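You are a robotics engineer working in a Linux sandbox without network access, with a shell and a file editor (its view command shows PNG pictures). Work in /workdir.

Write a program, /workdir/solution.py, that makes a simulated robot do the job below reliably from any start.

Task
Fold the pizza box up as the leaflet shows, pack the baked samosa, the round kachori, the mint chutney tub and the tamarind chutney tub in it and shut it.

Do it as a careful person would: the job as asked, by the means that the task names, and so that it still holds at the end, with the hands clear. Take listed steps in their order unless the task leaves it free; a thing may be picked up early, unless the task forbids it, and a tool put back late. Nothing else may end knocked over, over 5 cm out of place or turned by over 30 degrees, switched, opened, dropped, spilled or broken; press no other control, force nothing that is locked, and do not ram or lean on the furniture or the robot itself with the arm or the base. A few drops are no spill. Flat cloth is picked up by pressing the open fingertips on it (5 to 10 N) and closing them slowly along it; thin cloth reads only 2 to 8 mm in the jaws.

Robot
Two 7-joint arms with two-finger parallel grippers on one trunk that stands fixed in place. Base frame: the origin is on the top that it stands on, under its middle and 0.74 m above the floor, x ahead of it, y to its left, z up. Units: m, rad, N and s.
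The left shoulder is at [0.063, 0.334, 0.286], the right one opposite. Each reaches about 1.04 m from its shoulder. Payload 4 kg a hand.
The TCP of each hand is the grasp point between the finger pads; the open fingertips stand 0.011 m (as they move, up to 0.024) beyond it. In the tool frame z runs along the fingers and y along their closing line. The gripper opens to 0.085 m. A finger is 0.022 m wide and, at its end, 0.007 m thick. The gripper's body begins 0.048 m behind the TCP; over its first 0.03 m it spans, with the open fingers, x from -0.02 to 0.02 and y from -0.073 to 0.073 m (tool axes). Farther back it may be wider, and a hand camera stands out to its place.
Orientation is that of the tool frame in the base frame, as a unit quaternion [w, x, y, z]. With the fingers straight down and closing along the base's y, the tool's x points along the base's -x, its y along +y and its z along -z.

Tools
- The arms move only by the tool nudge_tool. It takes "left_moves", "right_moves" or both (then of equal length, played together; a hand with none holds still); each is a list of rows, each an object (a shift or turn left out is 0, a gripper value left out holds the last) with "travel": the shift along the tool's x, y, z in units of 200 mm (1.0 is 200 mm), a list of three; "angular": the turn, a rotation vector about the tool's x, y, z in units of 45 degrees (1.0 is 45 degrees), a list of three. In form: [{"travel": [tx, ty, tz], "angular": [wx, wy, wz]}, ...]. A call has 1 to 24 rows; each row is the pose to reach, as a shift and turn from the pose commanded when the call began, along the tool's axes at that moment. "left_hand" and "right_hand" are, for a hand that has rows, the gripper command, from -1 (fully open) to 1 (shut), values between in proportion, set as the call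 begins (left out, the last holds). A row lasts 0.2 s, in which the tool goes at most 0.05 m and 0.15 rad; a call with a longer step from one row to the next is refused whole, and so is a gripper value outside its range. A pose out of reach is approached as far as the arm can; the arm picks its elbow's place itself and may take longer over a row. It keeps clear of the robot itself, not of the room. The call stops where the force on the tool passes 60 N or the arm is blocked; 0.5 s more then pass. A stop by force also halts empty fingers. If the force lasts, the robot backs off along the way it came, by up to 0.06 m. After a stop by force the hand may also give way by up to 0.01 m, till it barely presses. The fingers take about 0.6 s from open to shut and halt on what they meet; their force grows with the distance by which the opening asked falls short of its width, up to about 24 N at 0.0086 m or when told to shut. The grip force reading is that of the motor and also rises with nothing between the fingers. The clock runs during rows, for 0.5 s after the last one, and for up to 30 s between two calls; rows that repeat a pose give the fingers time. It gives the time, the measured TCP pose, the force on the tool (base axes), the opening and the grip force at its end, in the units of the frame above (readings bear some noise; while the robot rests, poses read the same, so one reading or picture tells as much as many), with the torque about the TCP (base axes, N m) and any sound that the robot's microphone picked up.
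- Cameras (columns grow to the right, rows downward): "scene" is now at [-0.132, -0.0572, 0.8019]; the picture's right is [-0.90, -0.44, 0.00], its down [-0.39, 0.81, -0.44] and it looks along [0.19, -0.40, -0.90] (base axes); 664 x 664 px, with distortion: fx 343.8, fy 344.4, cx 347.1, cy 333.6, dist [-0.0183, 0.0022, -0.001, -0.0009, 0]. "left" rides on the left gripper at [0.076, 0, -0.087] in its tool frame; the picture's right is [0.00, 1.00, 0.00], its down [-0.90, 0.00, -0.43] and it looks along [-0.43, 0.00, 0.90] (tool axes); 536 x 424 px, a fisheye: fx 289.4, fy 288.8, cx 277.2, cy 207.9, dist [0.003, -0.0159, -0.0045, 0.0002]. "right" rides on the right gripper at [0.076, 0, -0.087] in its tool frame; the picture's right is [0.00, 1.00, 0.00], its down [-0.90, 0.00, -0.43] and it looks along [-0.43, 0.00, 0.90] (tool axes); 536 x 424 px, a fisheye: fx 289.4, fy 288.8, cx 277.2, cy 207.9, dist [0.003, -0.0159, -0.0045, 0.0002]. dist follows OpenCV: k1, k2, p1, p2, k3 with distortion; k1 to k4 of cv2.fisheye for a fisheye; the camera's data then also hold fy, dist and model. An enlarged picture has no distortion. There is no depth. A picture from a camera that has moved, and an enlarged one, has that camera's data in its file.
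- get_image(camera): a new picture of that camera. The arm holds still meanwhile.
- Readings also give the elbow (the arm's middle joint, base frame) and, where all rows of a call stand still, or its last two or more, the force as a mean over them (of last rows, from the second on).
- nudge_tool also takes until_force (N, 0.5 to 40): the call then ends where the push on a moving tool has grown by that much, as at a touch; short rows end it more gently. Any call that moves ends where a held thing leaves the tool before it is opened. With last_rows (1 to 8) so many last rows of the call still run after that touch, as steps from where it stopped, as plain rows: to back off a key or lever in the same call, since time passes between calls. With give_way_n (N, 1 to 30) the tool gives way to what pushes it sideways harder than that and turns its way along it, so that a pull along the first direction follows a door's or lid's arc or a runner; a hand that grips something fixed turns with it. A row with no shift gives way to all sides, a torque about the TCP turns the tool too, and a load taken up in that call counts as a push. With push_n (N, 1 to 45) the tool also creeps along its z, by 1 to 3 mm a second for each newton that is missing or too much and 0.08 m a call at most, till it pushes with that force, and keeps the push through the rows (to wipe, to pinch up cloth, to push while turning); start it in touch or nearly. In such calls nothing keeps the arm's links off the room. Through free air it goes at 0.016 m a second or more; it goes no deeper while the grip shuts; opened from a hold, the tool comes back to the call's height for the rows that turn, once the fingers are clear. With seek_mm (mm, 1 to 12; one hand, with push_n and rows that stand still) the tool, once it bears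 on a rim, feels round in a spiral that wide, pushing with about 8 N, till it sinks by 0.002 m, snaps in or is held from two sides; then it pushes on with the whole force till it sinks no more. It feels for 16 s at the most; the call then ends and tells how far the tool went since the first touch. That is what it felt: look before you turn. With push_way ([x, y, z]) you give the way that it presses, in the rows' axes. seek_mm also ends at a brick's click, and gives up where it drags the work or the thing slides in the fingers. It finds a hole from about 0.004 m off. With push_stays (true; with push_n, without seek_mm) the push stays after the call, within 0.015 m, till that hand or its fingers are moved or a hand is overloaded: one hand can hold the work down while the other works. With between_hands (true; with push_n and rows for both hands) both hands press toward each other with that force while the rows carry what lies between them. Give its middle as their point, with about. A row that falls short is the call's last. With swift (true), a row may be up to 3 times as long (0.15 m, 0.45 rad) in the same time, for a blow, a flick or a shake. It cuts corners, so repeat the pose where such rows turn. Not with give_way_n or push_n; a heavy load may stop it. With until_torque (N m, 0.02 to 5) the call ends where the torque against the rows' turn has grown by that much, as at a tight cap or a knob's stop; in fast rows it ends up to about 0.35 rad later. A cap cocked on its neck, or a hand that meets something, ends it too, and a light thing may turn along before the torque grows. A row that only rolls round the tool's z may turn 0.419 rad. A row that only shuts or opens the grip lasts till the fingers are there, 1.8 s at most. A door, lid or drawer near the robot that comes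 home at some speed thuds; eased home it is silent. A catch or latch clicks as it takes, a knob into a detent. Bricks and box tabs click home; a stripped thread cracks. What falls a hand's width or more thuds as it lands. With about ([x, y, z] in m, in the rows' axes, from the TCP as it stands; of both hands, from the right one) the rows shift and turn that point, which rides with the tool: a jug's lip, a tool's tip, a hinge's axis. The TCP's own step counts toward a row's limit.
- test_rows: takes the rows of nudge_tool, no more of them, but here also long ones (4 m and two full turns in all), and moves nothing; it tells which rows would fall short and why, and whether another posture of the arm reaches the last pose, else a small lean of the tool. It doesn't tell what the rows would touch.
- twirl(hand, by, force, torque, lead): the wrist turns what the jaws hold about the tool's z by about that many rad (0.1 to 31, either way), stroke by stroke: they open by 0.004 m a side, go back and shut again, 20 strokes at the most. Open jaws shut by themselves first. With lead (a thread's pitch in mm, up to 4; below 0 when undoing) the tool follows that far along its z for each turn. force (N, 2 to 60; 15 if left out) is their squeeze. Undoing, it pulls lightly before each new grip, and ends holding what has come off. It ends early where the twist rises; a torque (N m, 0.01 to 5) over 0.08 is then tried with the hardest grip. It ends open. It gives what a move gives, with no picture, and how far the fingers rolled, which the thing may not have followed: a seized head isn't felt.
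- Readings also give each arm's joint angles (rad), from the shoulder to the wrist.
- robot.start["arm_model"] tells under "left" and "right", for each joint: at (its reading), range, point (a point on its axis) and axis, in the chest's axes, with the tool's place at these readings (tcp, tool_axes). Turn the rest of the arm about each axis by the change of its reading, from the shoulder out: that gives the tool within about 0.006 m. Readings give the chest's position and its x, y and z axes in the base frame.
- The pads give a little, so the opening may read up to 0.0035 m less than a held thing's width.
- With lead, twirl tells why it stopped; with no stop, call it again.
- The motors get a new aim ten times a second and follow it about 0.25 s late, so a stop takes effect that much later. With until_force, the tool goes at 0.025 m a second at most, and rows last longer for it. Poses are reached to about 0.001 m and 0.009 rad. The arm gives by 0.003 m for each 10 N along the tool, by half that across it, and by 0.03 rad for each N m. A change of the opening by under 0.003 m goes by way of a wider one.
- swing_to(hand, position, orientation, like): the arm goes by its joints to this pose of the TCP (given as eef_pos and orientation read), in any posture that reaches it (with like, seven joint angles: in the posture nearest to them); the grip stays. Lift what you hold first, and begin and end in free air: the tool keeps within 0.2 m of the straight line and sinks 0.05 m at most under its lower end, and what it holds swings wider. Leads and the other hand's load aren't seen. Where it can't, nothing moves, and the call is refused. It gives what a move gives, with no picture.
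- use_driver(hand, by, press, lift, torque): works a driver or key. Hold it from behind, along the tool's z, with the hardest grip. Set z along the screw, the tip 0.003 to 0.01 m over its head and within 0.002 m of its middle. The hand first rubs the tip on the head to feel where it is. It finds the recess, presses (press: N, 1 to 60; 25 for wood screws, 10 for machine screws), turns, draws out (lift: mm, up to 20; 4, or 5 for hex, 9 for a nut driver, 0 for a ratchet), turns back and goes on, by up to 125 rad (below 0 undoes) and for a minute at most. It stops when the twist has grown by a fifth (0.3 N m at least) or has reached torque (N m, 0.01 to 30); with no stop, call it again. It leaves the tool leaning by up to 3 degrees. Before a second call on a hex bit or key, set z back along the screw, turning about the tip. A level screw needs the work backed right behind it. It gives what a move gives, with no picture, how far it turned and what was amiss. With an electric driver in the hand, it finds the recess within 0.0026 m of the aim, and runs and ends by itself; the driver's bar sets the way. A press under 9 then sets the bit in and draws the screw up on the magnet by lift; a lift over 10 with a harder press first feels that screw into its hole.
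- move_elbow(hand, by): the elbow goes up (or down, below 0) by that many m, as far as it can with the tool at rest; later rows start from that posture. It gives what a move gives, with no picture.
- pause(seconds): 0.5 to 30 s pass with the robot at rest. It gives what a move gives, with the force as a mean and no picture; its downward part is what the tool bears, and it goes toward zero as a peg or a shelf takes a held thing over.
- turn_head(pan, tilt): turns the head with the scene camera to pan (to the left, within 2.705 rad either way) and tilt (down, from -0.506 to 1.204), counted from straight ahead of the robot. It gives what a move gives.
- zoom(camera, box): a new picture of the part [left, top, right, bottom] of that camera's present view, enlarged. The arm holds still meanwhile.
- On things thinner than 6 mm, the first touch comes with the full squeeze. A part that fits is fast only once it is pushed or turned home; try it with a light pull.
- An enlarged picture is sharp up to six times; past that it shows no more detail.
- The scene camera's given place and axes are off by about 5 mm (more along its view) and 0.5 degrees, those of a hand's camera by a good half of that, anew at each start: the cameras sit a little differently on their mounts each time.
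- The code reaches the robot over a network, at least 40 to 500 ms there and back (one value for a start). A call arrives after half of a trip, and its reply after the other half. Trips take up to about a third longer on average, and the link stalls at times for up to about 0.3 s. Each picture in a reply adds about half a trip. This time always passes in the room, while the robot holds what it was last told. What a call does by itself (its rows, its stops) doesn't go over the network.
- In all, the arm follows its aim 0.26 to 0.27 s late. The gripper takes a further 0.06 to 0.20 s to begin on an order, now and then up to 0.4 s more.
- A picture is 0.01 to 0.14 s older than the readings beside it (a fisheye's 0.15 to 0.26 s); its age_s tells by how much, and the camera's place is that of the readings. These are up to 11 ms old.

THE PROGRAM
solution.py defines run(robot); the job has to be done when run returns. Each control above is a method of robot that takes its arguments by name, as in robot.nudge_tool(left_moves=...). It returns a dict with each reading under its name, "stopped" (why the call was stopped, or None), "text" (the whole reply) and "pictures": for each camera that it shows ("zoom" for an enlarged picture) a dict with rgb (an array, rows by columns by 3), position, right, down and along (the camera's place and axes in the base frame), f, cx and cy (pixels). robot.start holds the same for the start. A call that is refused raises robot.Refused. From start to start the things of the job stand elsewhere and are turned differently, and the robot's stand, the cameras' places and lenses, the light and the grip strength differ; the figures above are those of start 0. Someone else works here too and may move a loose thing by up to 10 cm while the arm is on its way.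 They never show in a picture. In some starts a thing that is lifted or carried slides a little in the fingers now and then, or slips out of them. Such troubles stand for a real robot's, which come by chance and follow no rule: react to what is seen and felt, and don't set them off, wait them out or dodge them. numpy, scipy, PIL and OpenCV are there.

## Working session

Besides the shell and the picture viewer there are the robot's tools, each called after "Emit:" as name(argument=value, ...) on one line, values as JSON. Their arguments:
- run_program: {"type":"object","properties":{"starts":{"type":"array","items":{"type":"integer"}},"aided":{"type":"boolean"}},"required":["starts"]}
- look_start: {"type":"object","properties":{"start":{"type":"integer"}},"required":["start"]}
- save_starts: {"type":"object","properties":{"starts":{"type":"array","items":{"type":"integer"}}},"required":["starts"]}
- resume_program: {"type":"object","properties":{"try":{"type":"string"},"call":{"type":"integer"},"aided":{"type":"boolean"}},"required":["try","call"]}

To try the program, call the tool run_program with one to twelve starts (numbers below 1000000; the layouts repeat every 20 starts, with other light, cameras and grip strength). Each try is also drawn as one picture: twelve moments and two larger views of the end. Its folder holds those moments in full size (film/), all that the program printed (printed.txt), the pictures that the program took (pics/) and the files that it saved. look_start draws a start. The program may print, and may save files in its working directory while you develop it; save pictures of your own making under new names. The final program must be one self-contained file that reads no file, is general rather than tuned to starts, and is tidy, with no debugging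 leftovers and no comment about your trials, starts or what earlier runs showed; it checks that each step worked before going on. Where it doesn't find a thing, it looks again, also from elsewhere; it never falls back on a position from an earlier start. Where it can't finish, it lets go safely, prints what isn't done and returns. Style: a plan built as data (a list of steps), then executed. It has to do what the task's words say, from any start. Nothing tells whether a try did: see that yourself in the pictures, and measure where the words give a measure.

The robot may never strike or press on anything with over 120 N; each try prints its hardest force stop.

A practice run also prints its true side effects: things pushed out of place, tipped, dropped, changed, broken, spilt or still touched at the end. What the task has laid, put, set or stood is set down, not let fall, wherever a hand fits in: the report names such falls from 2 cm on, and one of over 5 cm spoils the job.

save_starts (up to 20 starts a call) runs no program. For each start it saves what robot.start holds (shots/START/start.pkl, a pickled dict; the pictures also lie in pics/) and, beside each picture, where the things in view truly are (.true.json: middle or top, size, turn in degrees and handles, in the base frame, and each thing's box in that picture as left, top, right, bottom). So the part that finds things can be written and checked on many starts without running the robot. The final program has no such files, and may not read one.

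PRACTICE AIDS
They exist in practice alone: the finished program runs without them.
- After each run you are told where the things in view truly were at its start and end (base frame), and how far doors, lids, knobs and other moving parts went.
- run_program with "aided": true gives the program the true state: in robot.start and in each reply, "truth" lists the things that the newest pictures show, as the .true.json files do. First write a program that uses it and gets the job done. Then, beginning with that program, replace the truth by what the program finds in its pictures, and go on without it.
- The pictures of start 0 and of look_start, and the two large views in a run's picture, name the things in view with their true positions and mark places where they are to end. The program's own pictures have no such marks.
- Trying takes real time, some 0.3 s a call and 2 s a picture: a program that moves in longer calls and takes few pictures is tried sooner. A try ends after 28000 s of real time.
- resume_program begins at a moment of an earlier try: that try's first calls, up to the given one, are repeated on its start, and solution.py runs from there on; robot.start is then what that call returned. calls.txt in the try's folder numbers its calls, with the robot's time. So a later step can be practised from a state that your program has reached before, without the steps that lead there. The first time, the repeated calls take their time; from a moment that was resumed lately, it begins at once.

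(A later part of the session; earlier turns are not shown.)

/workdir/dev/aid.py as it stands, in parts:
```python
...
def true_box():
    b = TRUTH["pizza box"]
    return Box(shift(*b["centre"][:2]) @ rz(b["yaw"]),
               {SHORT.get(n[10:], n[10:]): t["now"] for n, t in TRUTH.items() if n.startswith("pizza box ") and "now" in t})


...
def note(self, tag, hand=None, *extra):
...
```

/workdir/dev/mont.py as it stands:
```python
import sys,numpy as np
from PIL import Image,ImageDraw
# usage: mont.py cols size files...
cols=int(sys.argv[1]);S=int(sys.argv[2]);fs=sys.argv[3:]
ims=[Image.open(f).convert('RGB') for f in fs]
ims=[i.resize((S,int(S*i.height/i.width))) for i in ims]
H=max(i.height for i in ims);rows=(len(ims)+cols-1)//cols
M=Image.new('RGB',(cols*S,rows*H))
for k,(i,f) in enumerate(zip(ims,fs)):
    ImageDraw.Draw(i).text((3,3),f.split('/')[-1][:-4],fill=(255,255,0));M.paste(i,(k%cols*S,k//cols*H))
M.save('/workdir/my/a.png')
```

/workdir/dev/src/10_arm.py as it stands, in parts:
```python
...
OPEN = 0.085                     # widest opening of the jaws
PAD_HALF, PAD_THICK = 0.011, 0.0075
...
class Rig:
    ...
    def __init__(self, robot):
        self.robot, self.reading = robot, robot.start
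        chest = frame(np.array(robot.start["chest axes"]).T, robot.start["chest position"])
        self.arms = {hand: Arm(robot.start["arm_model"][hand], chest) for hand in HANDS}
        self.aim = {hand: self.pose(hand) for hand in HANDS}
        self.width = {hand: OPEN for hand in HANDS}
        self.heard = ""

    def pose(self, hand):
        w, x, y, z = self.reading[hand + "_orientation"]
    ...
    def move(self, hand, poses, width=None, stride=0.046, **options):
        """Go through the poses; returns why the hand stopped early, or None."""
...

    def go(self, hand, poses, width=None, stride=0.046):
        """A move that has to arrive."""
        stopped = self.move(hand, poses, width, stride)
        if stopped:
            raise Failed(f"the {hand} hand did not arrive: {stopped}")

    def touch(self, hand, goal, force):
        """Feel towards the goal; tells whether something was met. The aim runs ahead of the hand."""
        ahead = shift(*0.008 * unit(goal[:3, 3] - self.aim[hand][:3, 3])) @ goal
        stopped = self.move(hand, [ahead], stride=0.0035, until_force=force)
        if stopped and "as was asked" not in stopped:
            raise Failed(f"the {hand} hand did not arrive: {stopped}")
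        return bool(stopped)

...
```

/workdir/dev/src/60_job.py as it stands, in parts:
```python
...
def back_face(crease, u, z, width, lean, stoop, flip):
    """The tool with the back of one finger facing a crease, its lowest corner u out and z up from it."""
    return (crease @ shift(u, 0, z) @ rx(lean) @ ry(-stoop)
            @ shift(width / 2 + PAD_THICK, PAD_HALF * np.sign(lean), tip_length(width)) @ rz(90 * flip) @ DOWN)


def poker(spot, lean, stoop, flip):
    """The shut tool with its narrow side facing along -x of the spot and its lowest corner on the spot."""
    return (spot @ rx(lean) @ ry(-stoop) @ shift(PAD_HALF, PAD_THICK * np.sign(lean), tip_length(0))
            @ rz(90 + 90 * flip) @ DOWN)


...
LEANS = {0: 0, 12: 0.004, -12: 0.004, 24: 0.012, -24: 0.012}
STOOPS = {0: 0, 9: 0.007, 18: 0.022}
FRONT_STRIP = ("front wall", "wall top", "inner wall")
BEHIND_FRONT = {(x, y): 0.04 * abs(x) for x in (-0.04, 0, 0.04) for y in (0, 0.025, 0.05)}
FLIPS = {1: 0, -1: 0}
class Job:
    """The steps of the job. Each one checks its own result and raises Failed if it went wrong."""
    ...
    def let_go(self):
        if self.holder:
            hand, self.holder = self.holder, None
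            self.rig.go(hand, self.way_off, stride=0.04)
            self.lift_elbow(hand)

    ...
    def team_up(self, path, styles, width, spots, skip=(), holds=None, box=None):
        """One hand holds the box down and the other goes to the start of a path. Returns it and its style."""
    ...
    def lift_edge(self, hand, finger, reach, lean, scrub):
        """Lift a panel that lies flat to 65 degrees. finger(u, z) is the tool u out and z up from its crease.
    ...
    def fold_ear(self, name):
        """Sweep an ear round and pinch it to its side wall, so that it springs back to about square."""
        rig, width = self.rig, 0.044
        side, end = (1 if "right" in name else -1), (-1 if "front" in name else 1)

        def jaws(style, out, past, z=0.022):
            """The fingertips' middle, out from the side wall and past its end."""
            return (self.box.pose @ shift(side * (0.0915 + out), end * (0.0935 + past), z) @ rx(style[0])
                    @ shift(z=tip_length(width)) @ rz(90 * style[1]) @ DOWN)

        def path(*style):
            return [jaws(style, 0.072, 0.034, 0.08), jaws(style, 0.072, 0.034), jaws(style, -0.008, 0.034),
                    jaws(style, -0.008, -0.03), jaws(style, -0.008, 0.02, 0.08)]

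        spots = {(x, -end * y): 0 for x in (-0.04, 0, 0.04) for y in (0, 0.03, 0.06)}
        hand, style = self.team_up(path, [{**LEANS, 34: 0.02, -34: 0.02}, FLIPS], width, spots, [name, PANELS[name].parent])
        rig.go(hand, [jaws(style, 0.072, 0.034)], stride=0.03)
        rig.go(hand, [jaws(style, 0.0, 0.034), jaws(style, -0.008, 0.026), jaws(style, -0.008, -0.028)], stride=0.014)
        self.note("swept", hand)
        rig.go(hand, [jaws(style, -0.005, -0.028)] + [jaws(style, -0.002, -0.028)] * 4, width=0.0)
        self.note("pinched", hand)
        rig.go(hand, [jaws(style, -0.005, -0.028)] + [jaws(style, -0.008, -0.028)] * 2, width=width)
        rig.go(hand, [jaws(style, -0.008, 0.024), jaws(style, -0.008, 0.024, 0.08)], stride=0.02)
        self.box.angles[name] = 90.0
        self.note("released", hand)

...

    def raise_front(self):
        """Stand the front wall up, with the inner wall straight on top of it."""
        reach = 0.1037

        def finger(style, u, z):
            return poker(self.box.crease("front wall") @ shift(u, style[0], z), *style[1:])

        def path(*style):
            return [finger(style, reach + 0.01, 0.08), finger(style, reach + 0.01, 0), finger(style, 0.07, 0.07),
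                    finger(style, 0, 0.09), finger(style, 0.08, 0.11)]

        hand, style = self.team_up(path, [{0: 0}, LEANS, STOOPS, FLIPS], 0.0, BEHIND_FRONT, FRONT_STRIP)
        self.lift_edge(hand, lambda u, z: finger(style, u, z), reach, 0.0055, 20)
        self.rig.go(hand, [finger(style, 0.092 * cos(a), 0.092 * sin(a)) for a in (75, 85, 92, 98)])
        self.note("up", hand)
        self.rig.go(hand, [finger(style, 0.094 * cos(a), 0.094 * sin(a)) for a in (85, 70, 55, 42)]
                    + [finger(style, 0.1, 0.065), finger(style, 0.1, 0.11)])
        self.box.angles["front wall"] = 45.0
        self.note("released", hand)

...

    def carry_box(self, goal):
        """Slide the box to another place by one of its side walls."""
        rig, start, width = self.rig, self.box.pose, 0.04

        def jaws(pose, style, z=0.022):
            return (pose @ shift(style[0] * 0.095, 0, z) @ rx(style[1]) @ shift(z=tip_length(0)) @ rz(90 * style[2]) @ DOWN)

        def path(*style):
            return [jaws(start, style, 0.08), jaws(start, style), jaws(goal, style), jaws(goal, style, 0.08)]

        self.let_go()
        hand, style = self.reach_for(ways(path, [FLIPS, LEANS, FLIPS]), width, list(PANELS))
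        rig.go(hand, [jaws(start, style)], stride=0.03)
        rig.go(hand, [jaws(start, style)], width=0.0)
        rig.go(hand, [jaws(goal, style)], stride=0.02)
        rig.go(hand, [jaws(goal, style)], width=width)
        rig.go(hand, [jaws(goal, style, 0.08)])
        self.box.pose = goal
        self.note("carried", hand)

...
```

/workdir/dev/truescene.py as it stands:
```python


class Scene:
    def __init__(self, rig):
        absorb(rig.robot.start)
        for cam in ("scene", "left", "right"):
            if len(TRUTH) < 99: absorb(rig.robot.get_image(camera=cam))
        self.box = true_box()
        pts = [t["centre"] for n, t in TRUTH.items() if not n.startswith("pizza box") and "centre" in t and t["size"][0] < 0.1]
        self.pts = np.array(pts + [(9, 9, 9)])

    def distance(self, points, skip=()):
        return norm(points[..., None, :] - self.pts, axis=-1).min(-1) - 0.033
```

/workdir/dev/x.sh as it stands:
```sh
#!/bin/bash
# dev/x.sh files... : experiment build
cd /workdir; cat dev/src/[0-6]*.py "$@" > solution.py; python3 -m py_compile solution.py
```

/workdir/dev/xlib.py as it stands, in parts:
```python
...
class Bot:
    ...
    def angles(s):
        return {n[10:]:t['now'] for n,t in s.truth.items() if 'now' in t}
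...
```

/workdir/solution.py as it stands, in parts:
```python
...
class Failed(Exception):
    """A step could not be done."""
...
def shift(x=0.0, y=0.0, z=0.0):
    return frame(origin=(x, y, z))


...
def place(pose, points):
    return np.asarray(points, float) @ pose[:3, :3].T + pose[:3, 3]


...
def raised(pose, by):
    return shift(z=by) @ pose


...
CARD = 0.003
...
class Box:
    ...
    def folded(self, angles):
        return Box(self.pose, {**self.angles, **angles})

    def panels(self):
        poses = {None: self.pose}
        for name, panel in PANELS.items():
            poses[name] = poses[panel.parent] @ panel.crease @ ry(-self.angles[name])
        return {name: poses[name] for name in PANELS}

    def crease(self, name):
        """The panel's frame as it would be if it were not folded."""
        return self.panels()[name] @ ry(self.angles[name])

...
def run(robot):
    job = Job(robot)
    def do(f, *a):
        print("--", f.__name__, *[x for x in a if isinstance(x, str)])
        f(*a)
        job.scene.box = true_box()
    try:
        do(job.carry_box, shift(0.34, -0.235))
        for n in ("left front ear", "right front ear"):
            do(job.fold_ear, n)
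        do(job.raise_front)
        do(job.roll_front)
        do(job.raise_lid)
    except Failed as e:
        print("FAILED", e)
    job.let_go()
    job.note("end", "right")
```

View /workdir/my/a.png

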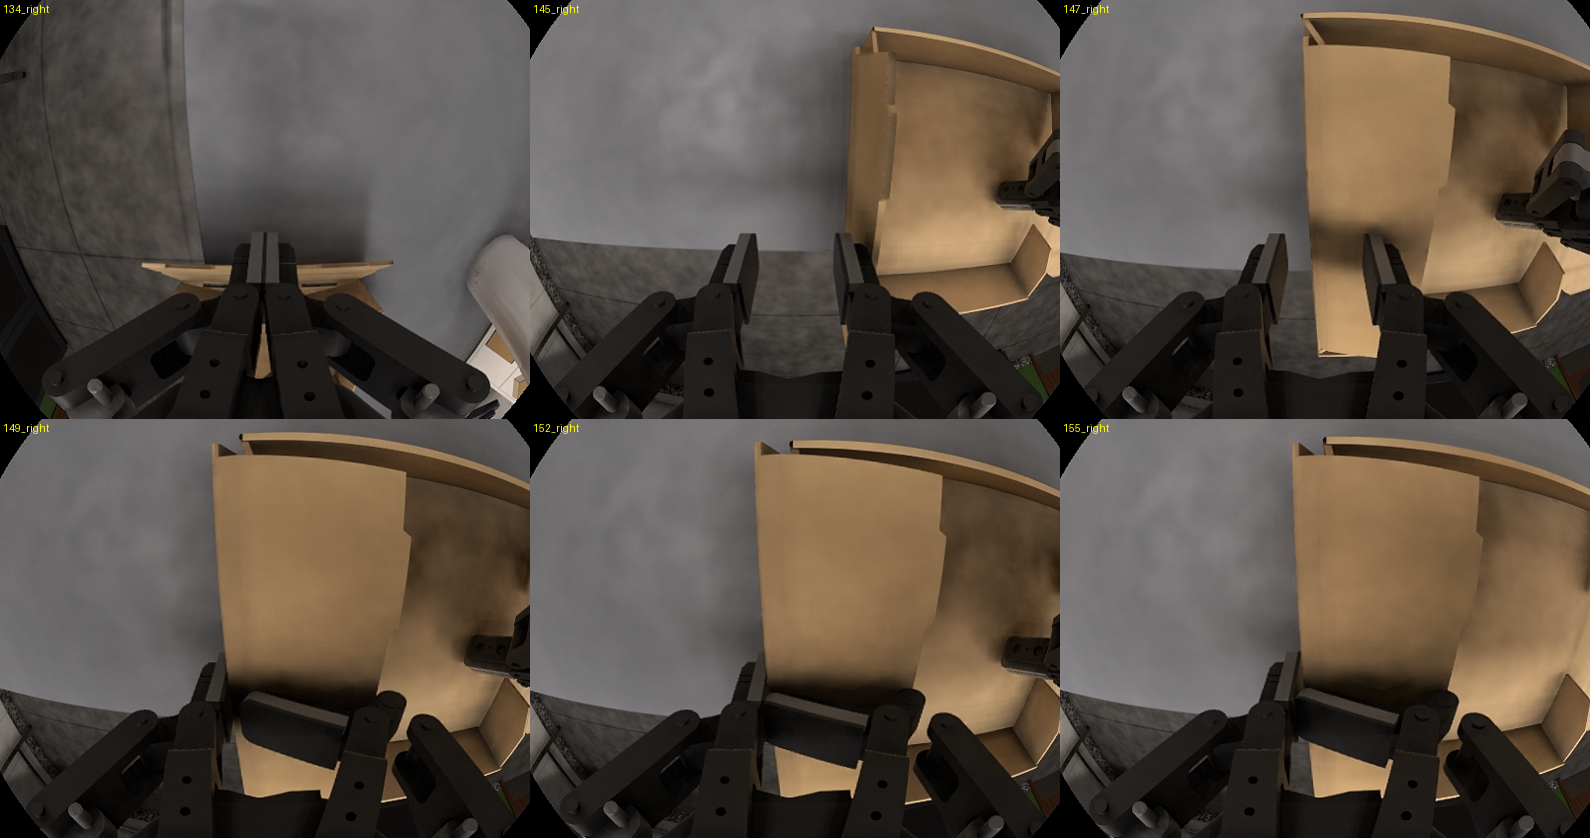

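```bash
cd /workdir
python3 - <<'EOF'
p='dev/src/60_job.py';s=open(p).read()
a=s.index('''        rig.go(hand, [jaws(style, -0.005, -0.028)] + [jaws(style, -0.002, -0.028)] * 4, width=0.0)''');b=s.index('''        rig.go(hand, [jaws(style, -0.008, 0.024), jaws''')
s=s[:a]+s[b:]
s=s.replace("self.box.angles[name] = 90.0\n","self.box.angles[name] = 72.0\n")
a=s.index("    def raise_front(self):");b=s.index("    def carry_box(self")
s=s[:a]+'''    def on_inner_wall(self, angles, along):
        """The point (out, up) from the front crease that lies so far along the inner wall's outer face."""
        box = self.box.folded(dict(zip(FRONT_STRIP, angles)))
        return place(inv(box.crease("front wall")) @ box.panels()["inner wall"], (along, 0, -CARD / 2))[::2]

    def raise_front(self):
        """Stand the front wall up and crease its top over the ears."""
        rig, reach = self.rig, 0.1037

        def finger(style, u, z):
            return poker(self.box.crease("front wall") @ shift(u, style[0], z), *style[1:])

        def strip(style, *states):
            return [finger(style, *self.on_inner_wall(angles, 0.035)) for angles in states]

        def path(*style):
            return [finger(style, reach + 0.01, 0.08), finger(style, reach + 0.01, 0),
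                    *strip(style, (45, 8, 8), (90, 8, 8), (86, 84, 10)), finger(style, 0.05, 0.12)]

        hand, style = self.team_up(path, [{0: 0}, LEANS, STOOPS, FLIPS], 0.0, BEHIND_FRONT, FRONT_STRIP)
        self.lift_edge(hand, lambda u, z: finger(style, u, z), reach, 0.0055, 20)
        rig.go(hand, strip(style, (70, 10, 10), (82, 10, 10), (92, 12, 12), (94, 26, 14), (94, 40, 14), (92, 52, 13)))
        self.note("up", hand)
        rig.go(hand, strip(style, (89, 63, 12), (86, 74, 11), (86, 84, 10), (86, 84, 10)))
        self.note("over", hand)
        rig.go(hand, strip(style, (78, 75, 8), (68, 65, 5), (56, 54, 2), (45, 42, 0), (38, 33, 0)) + [finger(style, 0.05, 0.12)])
        self.box.angles.update({"front wall": 46.0, "wall top": 42.0})
        self.note("released", hand)

    def roll_front(self):
        """Roll the inner wall over the front wall and pinch both till the tabs click into the floor."""
        rig, wide = self.rig, 0.046

        def finger(style, u, z, width=wide):
            return back_face(self.box.crease("front wall") @ shift(y=style[0]), u, z, width, style[1], 0, style[2])

        def strip(style, *states):
            return [finger(style, *self.on_inner_wall(angles, 0.038)) for angles in states]

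        def astride(style, width, z):
            """The outer pad lies on the upright front wall."""
            return finger(style, CARD / 2 - width - PAD_THICK, z, width)

        def path(*style):
            return [finger(style, 0.055, 0.12), finger(style, 0.055, 0.078), *strip(style, (89, 88, 4)),
                    astride(style, 0.03, 0.014), astride(style, 0.03, 0.09)]

        hand, style = self.team_up(path, [{0: 0}, LEANS, FLIPS], wide, BEHIND_FRONT, FRONT_STRIP)
        rig.go(hand, [finger(style, 0.055, 0.078)] + strip(style, (46, 42, 0), (57, 52, 1), (68, 62, 2), (78, 72, 3), (85, 81, 4), (89, 88, 4)), stride=0.025)
        self.note("over", hand)
        rig.go(hand, [finger(style, -0.043, 0.046), astride(style, wide, 0.040), astride(style, wide, 0.040)], stride=0.008)
        self.note("astride", hand)
        for width, z in ((0.034, 0.027), (0.023, 0.019)):
            rig.go(hand, [astride(style, width, z)], width=width, stride=0.006)
            self.note("down", hand)
        middle = astride(style, 0.0097, 0.014)
        rig.go(hand, [middle] * 4, width=0.0, stride=0.004)
        self.note("pinched", hand)
        rig.go(hand, [middle] * 3, width=0.04)
        self.note("opened", hand)
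        rig.go(hand, [raised(middle, 0.07)])
        self.box.angles.update(dict.fromkeys(FRONT_STRIP, 90.0))
        self.note("released", hand)

'''+s[b:]
open(p,'w').write(s)
p='dev/src/10_arm.py';s=open(p).read()
a=s.index("    def go(self");b=s.index("    def touch(self")
s=s[:a]+'''    def go(self, hand, poses, width=None, stride=0.046):
        """A move that has to arrive. Card that springs out of the jaws on the way is no reason to stop."""
        stopped = self.move(hand, poses, width, stride)
        if stopped and "left the tool" in stopped and not self.laden:
            stopped = self.move(hand, poses[-1:], width, stride)
        if stopped:
            raise Failed(f"the {hand} hand did not arrive: {stopped}")

'''+s[b:]
s=s.replace('''        self.heard = ""

    def pose''','''        self.heard, self.laden = "", False

    def pose''')
open(p,'w').write(s)
EOF
cat > dev/e9.py <<'EOF'


def run(robot):
    job = Job(robot)
    def do(f, *a):
        print("--", f.__name__, *[x for x in a if isinstance(x, str)])
        f(*a)
        job.scene.box = true_box()
    try:
        do(job.carry_box, shift(0.34, -0.235))
        for n in ("left front ear", "right front ear"):
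            do(job.fold_ear, n)
        do(job.raise_front)
        do(job.roll_front)
        if job.box.angles["inner wall"] > 75:
            do(job.raise_lid)
    except Failed as e:
        print("FAILED", e)
    job.let_go()
    job.note("end", "right")
EOF
dev/x.sh dev/aid.py dev/truescene.py dev/e9.py; sed 's/shift(0.34, -0.235)/shift(0.344, -0.237)/' -i solution.py;  (cd /tmp; python3 /workdir/dev/fake.py 3 | cut -c1-120 | tail -24); dev/x.sh dev/aid.py dev/truescene.py dev/e9.py
```

```text
start 3
-- carry_box
-- fold_ear left front ear
  team ('right', (34, 1)) holder [-0.045  0.069 -0.006] [ 0.13 -0.22  0.97] cpu 1.0
-- fold_ear right front ear
  team ('right', (12, 1)) holder [-0.045  0.069 -0.006] [ 0.13 -0.22  0.97] cpu 0.1
-- raise_front
  team ('right', (0, 0, 0, 1)) holder [-0.008  0.045 -0.004] [0.39 0.23 0.89] cpu 1.4
-- roll_front
  team ('right', (0, 0, -1)) holder [-0.008  0.045 -0.004] [0.39 0.23 0.89] cpu 0.4
-- raise_lid
  team ('left', (0.04, 0, 0, 1)) holder [-0.    -0.029 -0.006] [ 0.   -0.26  0.97] cpu 1.9
time 133.00000000000048
```

Emit:
resume_program(try="025_start3", call=64, aided=true)

```text
start 3: the program ran to its end; ended at 199 s after 65 calls; force stops 0; side effects: home box inner is still touched; picture: runs/027_start3/film.png
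truly, at the start (base frame, m): pizza box middle [0.246, -0.214, 0.002], turned -4.0 degrees; baked samosa middle [0.037, 0.167, 0.013], turned -169.0 degrees; pizza box inside top [0.246, -0.212, 0.003], turned -4.0 degrees; round kachori middle [0.287, 0.276, 0.014], turned 102.0 degrees; mint chutney tub middle [0.167, 0.204, 0.016], turned -11.0 degrees; tamarind chutney tub middle [0.356, 0.193, 0.016], turned -114.0 degrees; pizza box right lid wing middle [0.369, 0.021, 0.002], turned to 0.0 degrees (shut 90.0, open 0.0); pizza box right back ear middle [0.371, -0.1, 0.002], turned to 0.0 degrees (shut 90.0, open 0.0); pizza box lid middle [0.262, 0.025, 0.002], turned to 0.0 degrees (shut 90.0, open 0.0); pizza box back wall middle [0.254, -0.092, 0.002], turned to -0.0 degrees (shut 90.0, open 0.0); pizza box lid flap middle [0.27, 0.137, 0.002], turned to 0.0 degrees (shut 90.0, open 0.0); pizza box right side middle [0.363, -0.222, 0.002], turned to 0.0 degrees (shut 90.0, open 0.0); pizza box left lid wing middle [0.156, 0.036, 0.002], turned to 0.0 degrees (shut 90.0, open 0.0); pizza box left back ear middle [0.137, -0.084, 0.002], turned to 0.0 degrees (shut 90.0, open 0.0); pink cone lid middle [0.295, 0.425, 0.01], turned 90.0 degrees; brown cone lid middle [0.295, 0.515, 0.01], turned 90.0 degrees
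truly, at the end (base frame, m): pizza box middle [0.345, -0.238, 0.002], turned 0.0 degrees; baked samosa middle [0.037, 0.167, 0.013], turned -169.0 degrees; pizza box inside top [0.345, -0.236, 0.003], turned 0.0 degrees; round kachori middle [0.287, 0.276, 0.014], turned 102.0 degrees; mint chutney tub middle [0.167, 0.204, 0.016], turned -11.0 degrees; tamarind chutney tub middle [0.356, 0.193, 0.016], turned -114.0 degrees; pizza box inner wall middle [0.346, -0.359, 0.07], turned to 39.1 degrees (shut 90.0, open 0.0); pizza box wall top middle [0.346, -0.368, 0.044], turned to 23.7 degrees (shut 90.0, open 0.0); pizza box front wall middle [0.346, -0.351, 0.021], turned to 50.3 degrees (shut 90.0, open 0.0); pizza box left front ear middle [0.276, -0.338, 0.033], turned to 77.2 degrees (shut 90.0, open 0.0); pizza box right front ear middle [0.414, -0.337, 0.032], turned to 78.1 degrees (shut 90.0, open 0.0); pizza box right back ear middle [0.413, -0.145, 0.032], turned to 90.9 degrees (shut 90.0, open 0.0); pizza box left back ear middle [0.276, -0.146, 0.033], turned to 91.7 degrees (shut 90.0, open 0.0); pizza box right side middle [0.442, -0.237, 0.027], turned to 78.7 degrees (shut 90.0, open 0.0); pizza box left side middle [0.248, -0.238, 0.027], turned to 77.5 degrees (shut 90.0, open 0.0); pizza box back wall middle [0.345, -0.116, 0.002], turned to 0.0 degrees (shut 90.0, open 0.0)
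truly, parts that move: pizza box right lid wing turns from 90 (shut) to 0 (open) degrees: 0 at the start, 0 to 0 on the way, 0 at the end; pizza box right back ear turns from 90 (shut) to 0 (open) degrees: 0 at the start, 0 to 91 on the way, 90.9 at the end; pizza box lid turns from 90 (shut) to 0 (open) degrees: 0 at the start, -0.2 to 0 on the way, -0.2 at the end; pizza box back wall turns from 90 (shut) to 0 (open) degrees: -0 at the start, -0.4 to 0.2 on the way, 0 at the end; pizza box lid flap turns from 90 (shut) to 0 (open) degrees: 0 at the start, 0 to 0 on the way, 0 at the end; pizza box right side turns from 90 (shut) to 0 (open) degrees: 0 at the start, 0 to 90 on the way, 78.7 at the end; pizza box left lid wing turns from 90 (shut) to 0 (open) degrees: 0 at the start, 0 to 0 on the way, 0 at the end; pizza box left back ear turns from 90 (shut) to 0 (open) degrees: 0 at the start, 0 to 91.9 on the way, 91.7 at the end
0.0 tilt 0 F [-0.1 -1.   1. ] H 42.8 w 0.0441 
151s released: rs=79 rfe=-32 rbe=91 ls=74 lfe=70 lbe=92 | off [ 0. -1.] 0.0 tilt 0 F [0.9 0.2 0.4] H 42.3 w 0.0441 
-- fold_ear right front ear
  team ('right', (12, 1)) holder [-0.047 -0.006  0.005] [0.21 0.15 0.97] cpu 0.1
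157s swept: rs=80 rfe=137 rbe=91 ls=74 lfe=70 lbe=92 | off [0. 0.] 0.0 tilt 0 F [-0.7 -1.2  0.4] H 42.1 w 0.0448 
159s released: rs=77 rfe=69 rbe=91 ls=74 lfe=70 lbe=92 | off [0. 0.] 0.0 tilt 0 F [ 1.4 -0.6  0.8] H 43.1 w 0.0445 
-- raise_front
  team ('right', (0, 0, 0, 1)) holder [-0.007  0.021  0.007] [0.38 0.25 0.89] cpu 0.5
170s caught: rs=77 rfe=69 rbe=91 ls=74 lfe=70 lbe=92 | off [0. 0.] 0.0 tilt 0 F [-1.  -9.1  5. ] H 41.0 w 0.0 0.1063 -0.0025 
173s scrubbed: rs=77 rfe=69 rbe=91 ls=74 lfe=70 lbe=92 | off [0. 0.] 0.0 tilt 0 F [0.9 0.  0.3] H 40.2 w 0.0 
175s lifted: fw=51 wt=13 iw=12 rs=72 rfe=74 rbe=91 ls=71 lfe=73 lbe=92 | off [0. 0.] 0.0 tilt 0 F [ 0.8 -4.   4. ] H 40.9 w 0.0 
177s up: fw=96 wt=37 iw=19 rs=73 rfe=112 rbe=91 ls=73 lfe=112 lbe=92 | off [0. 0.] 0.0 tilt 0 F [ 1.7 -0.1  5.5] H 40.0 w 0.0 
179s over: fw=95 wt=44 iw=29 rs=77 rfe=118 rbe=91 ls=77 lfe=118 lbe=92 | off [0. 0.] 0.0 tilt 0 F [-1.4  3.3 19.6] H 40.5 w 0.0 
181s released: fw=49 wt=21 iw=11 rs=77 rfe=76 rbe=91 ls=77 lfe=76 lbe=92 | off [0. 0.] 0.0 tilt 0 F [-0.5  0.1  0.3] H 40.7 w 0.0 
-- roll_front
  team ('right', (0, 0, 1)) holder [-0.007  0.021  0.007] [0.38 0.25 0.89] cpu 0.1
186s over: fw=89 wt=48 iw=31 rs=79 rfe=105 rbe=91 ls=78 lfe=106 lbe=92 | off [0. 0.] 0.0 tilt 0 F [0.7 2.5 8.4] H 40.0 w 0.0488 
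188s astride: fw=92 wt=44 iw=38 rs=80 rfe=104 rbe=91 ls=80 lfe=105 lbe=92 | off [0. 0.] 0.0 tilt 0 F [0.7 0.5 8.1] H 40.7 w 0.0502 
189s down: fw=91 wt=44 iw=38 rs=80 rfe=101 rbe=91 ls=80 lfe=102 lbe=92 | off [0. 0.] 0.0 tilt 0 F [-2.4 -2.4 13.6] H 40.1 w 0.041 
190s down: fw=87 wt=40 iw=54 rs=81 rfe=95 rbe=91 ls=81 lfe=96 lbe=92 | off [0. 0.] 0.0 tilt 0 F [ 1.2  0.  16.1] H 40.5 w 0.0405 
192s pinched: fw=83 wt=30 iw=75 rs=82 rfe=88 rbe=91 ls=82 lfe=88 lbe=92 | off [0. 0.] 0.0 tilt 0 F [ 1.8  5.7 16.2] H 40.5 w 0.0406 
194s opened: fw=84 wt=40 iw=60 rs=81 rfe=88 rbe=91 ls=81 lfe=88 lbe=92 | off [0. 0.] 0.0 tilt 0 F [-0.8  0.8  5.3] H 41.3 w 0.046 
196s released: fw=52 wt=23 iw=38 rs=79 rfe=79 rbe=91 ls=78 lfe=78 lbe=92 | off [0. 0.] 0.0 tilt 0 F [0.6 0.4 0. ] H 40.6 w 0.0416 
199s end: fw=50 wt=24 iw=39 rs=79 rfe=78 rbe=91 ls=78 lfe=77 lbe=92 | off [ 1. -1.] 0.0 tilt 0 F [ 0.2 -0.1 -0.5] H -0.2 w 0.0393
```

```bash
cd /workdir; grep -h -E "crushed|released" runs/02[0-3]_start3/printed.txt | cut -c1-160; grep -h -B1 -A1 "n9\|n10" runs/023_start3/log.txt | cut -c1-140 | head -12; python3 dev/mont.py 4 400 $(ls runs/027_start3/pics/*.png | tail -12)
```

```text
29s crushed: rs=162 rfe=-78 rbe=-78 | off [-0.9278 -1.0673] 0.0 tilt 0 F [ 4.1 -4.9 32.7] H 36.6 w 0.0 
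32s released: rs=83 rfe=-37 rbe=-37 | off [-0.9278 -1.0673] 0.0 tilt 0 F [0.3 0.  0.5] H 36.6 w 0.0 
21.1 rt3.3 nudge r n4  tip [153.1   0.4   0.1] F [12.2 -1.9 -0.6] O [ 2.   4.2 36.4] w 0.0 
23.6 rt4.0 nudge r n9  tip [156.5  -0.1   0.8] F [-0.5  0.3  0. ] O [ 0.6  4.3 37.8] w 0.0 
26.3 rt4.0 nudge r n10  tip [128.3   1.4  43.1] F [8.9 1.3 7.2] O [ 0.6  5.3 38.1] w 0.0 
29.0 rt6.0 nudge r n10  tip [67.3  2.4 14.3] F [ 4.1 -4.9 32.7] O [ 0.1  4.6 36.6] w 0.0 
32.0 rt6.9 nudge r n12  tip [132.8   1.6 101.1] F [0.3 0.  0.5] O [ 0.5  5.3 36.6] w 0.0 
--
55.2 rt2.9 nudge l n4  tip [-154.4   22.6    0.7] F [-12.2   3.1   9.4] O [-0.2 -3.1 44.1] w 0.0 
57.7 rt5.2 nudge l n9  tip [-158.1   19.8    1.8] F [0.6 0.2 0.3] O [ 1.5 -2.7 44.8] w 0.0 
60.4 rt3.7 nudge l n10  tip [-120.4   20.3   42.3] F [-0.7  0.1  0. ] O [ 0.3 -2.8 44.3] w 0.0 
61.5 rt1.9 nudge l n2  tip [-121.6   19.2   92.4] F [0.5 0.1 0.6] O [ 1.4 -2.5 44.7] w 0.0 
```

View /workdir/my/a.png

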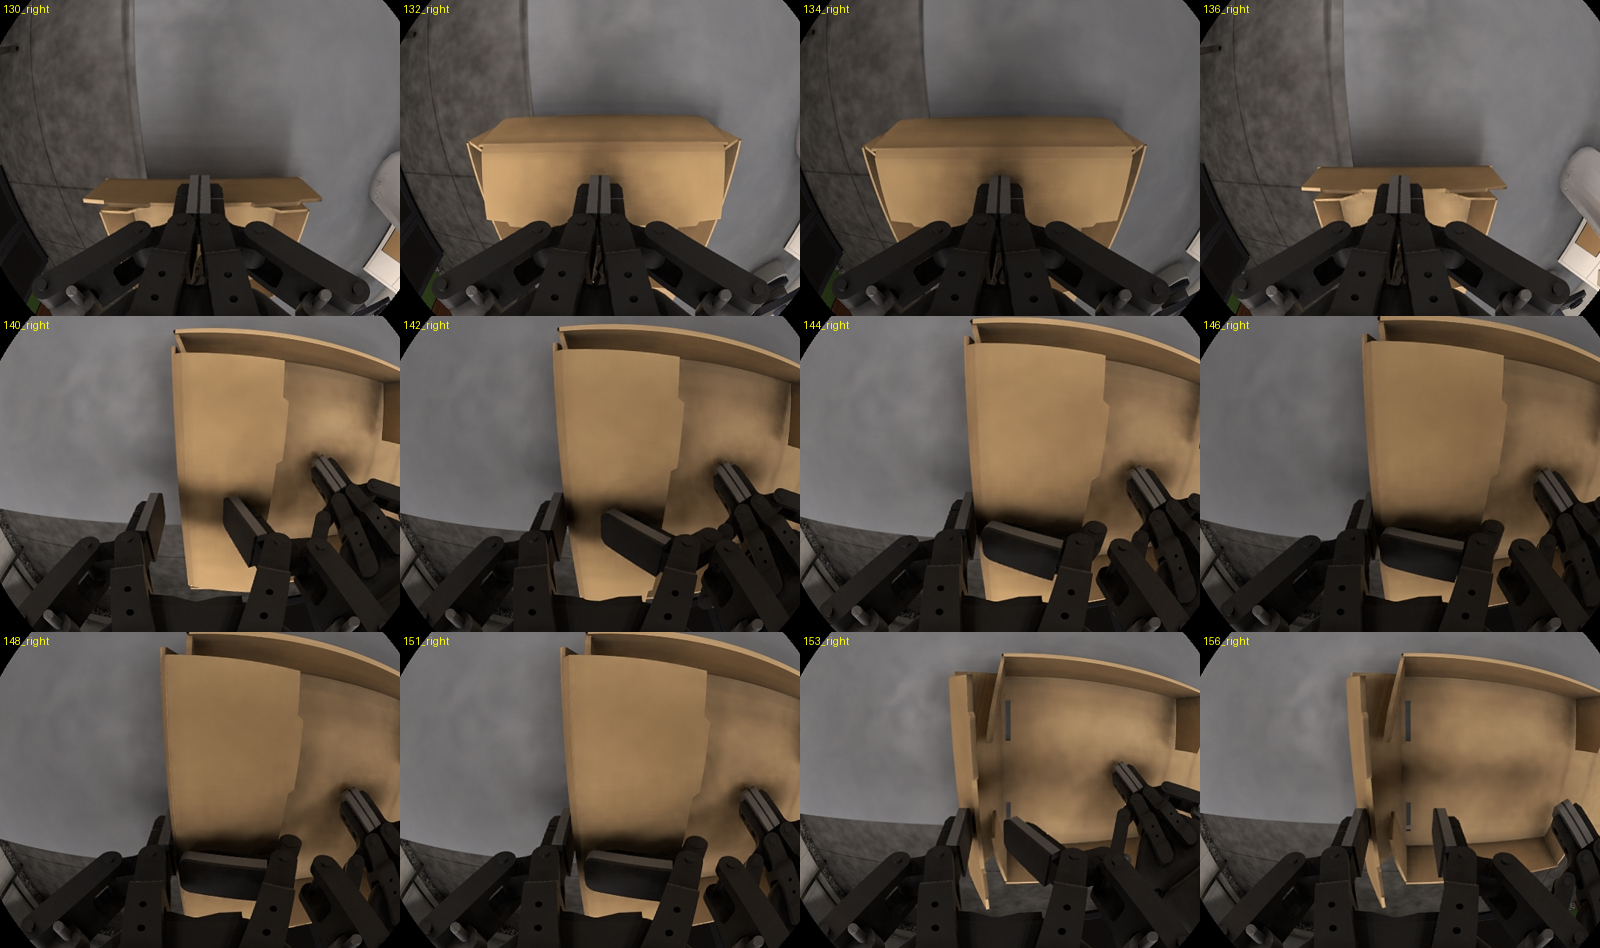

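```bash
cd /workdir; wc -l dev/src/*.py dev/*.py
```

```text
  110 dev/src/00_head.py
  181 dev/src/10_arm.py
   69 dev/src/20_box.py
  119 dev/src/50_plan.py
  403 dev/src/60_job.py
   82 dev/aid.py
   15 dev/cam.py
   13 dev/e1.py
   20 dev/e2.py
   28 dev/e3.py
   21 dev/e4.py
   13 dev/e5.py
   15 dev/e6.py
   26 dev/e7.py
   23 dev/e8.py
   20 dev/e9.py
   52 dev/fake.py
   26 dev/kin0.py
   11 dev/mont.py
   20 dev/ov.py
   13 dev/truescene.py
   69 dev/xlib.py
 1349 total
```

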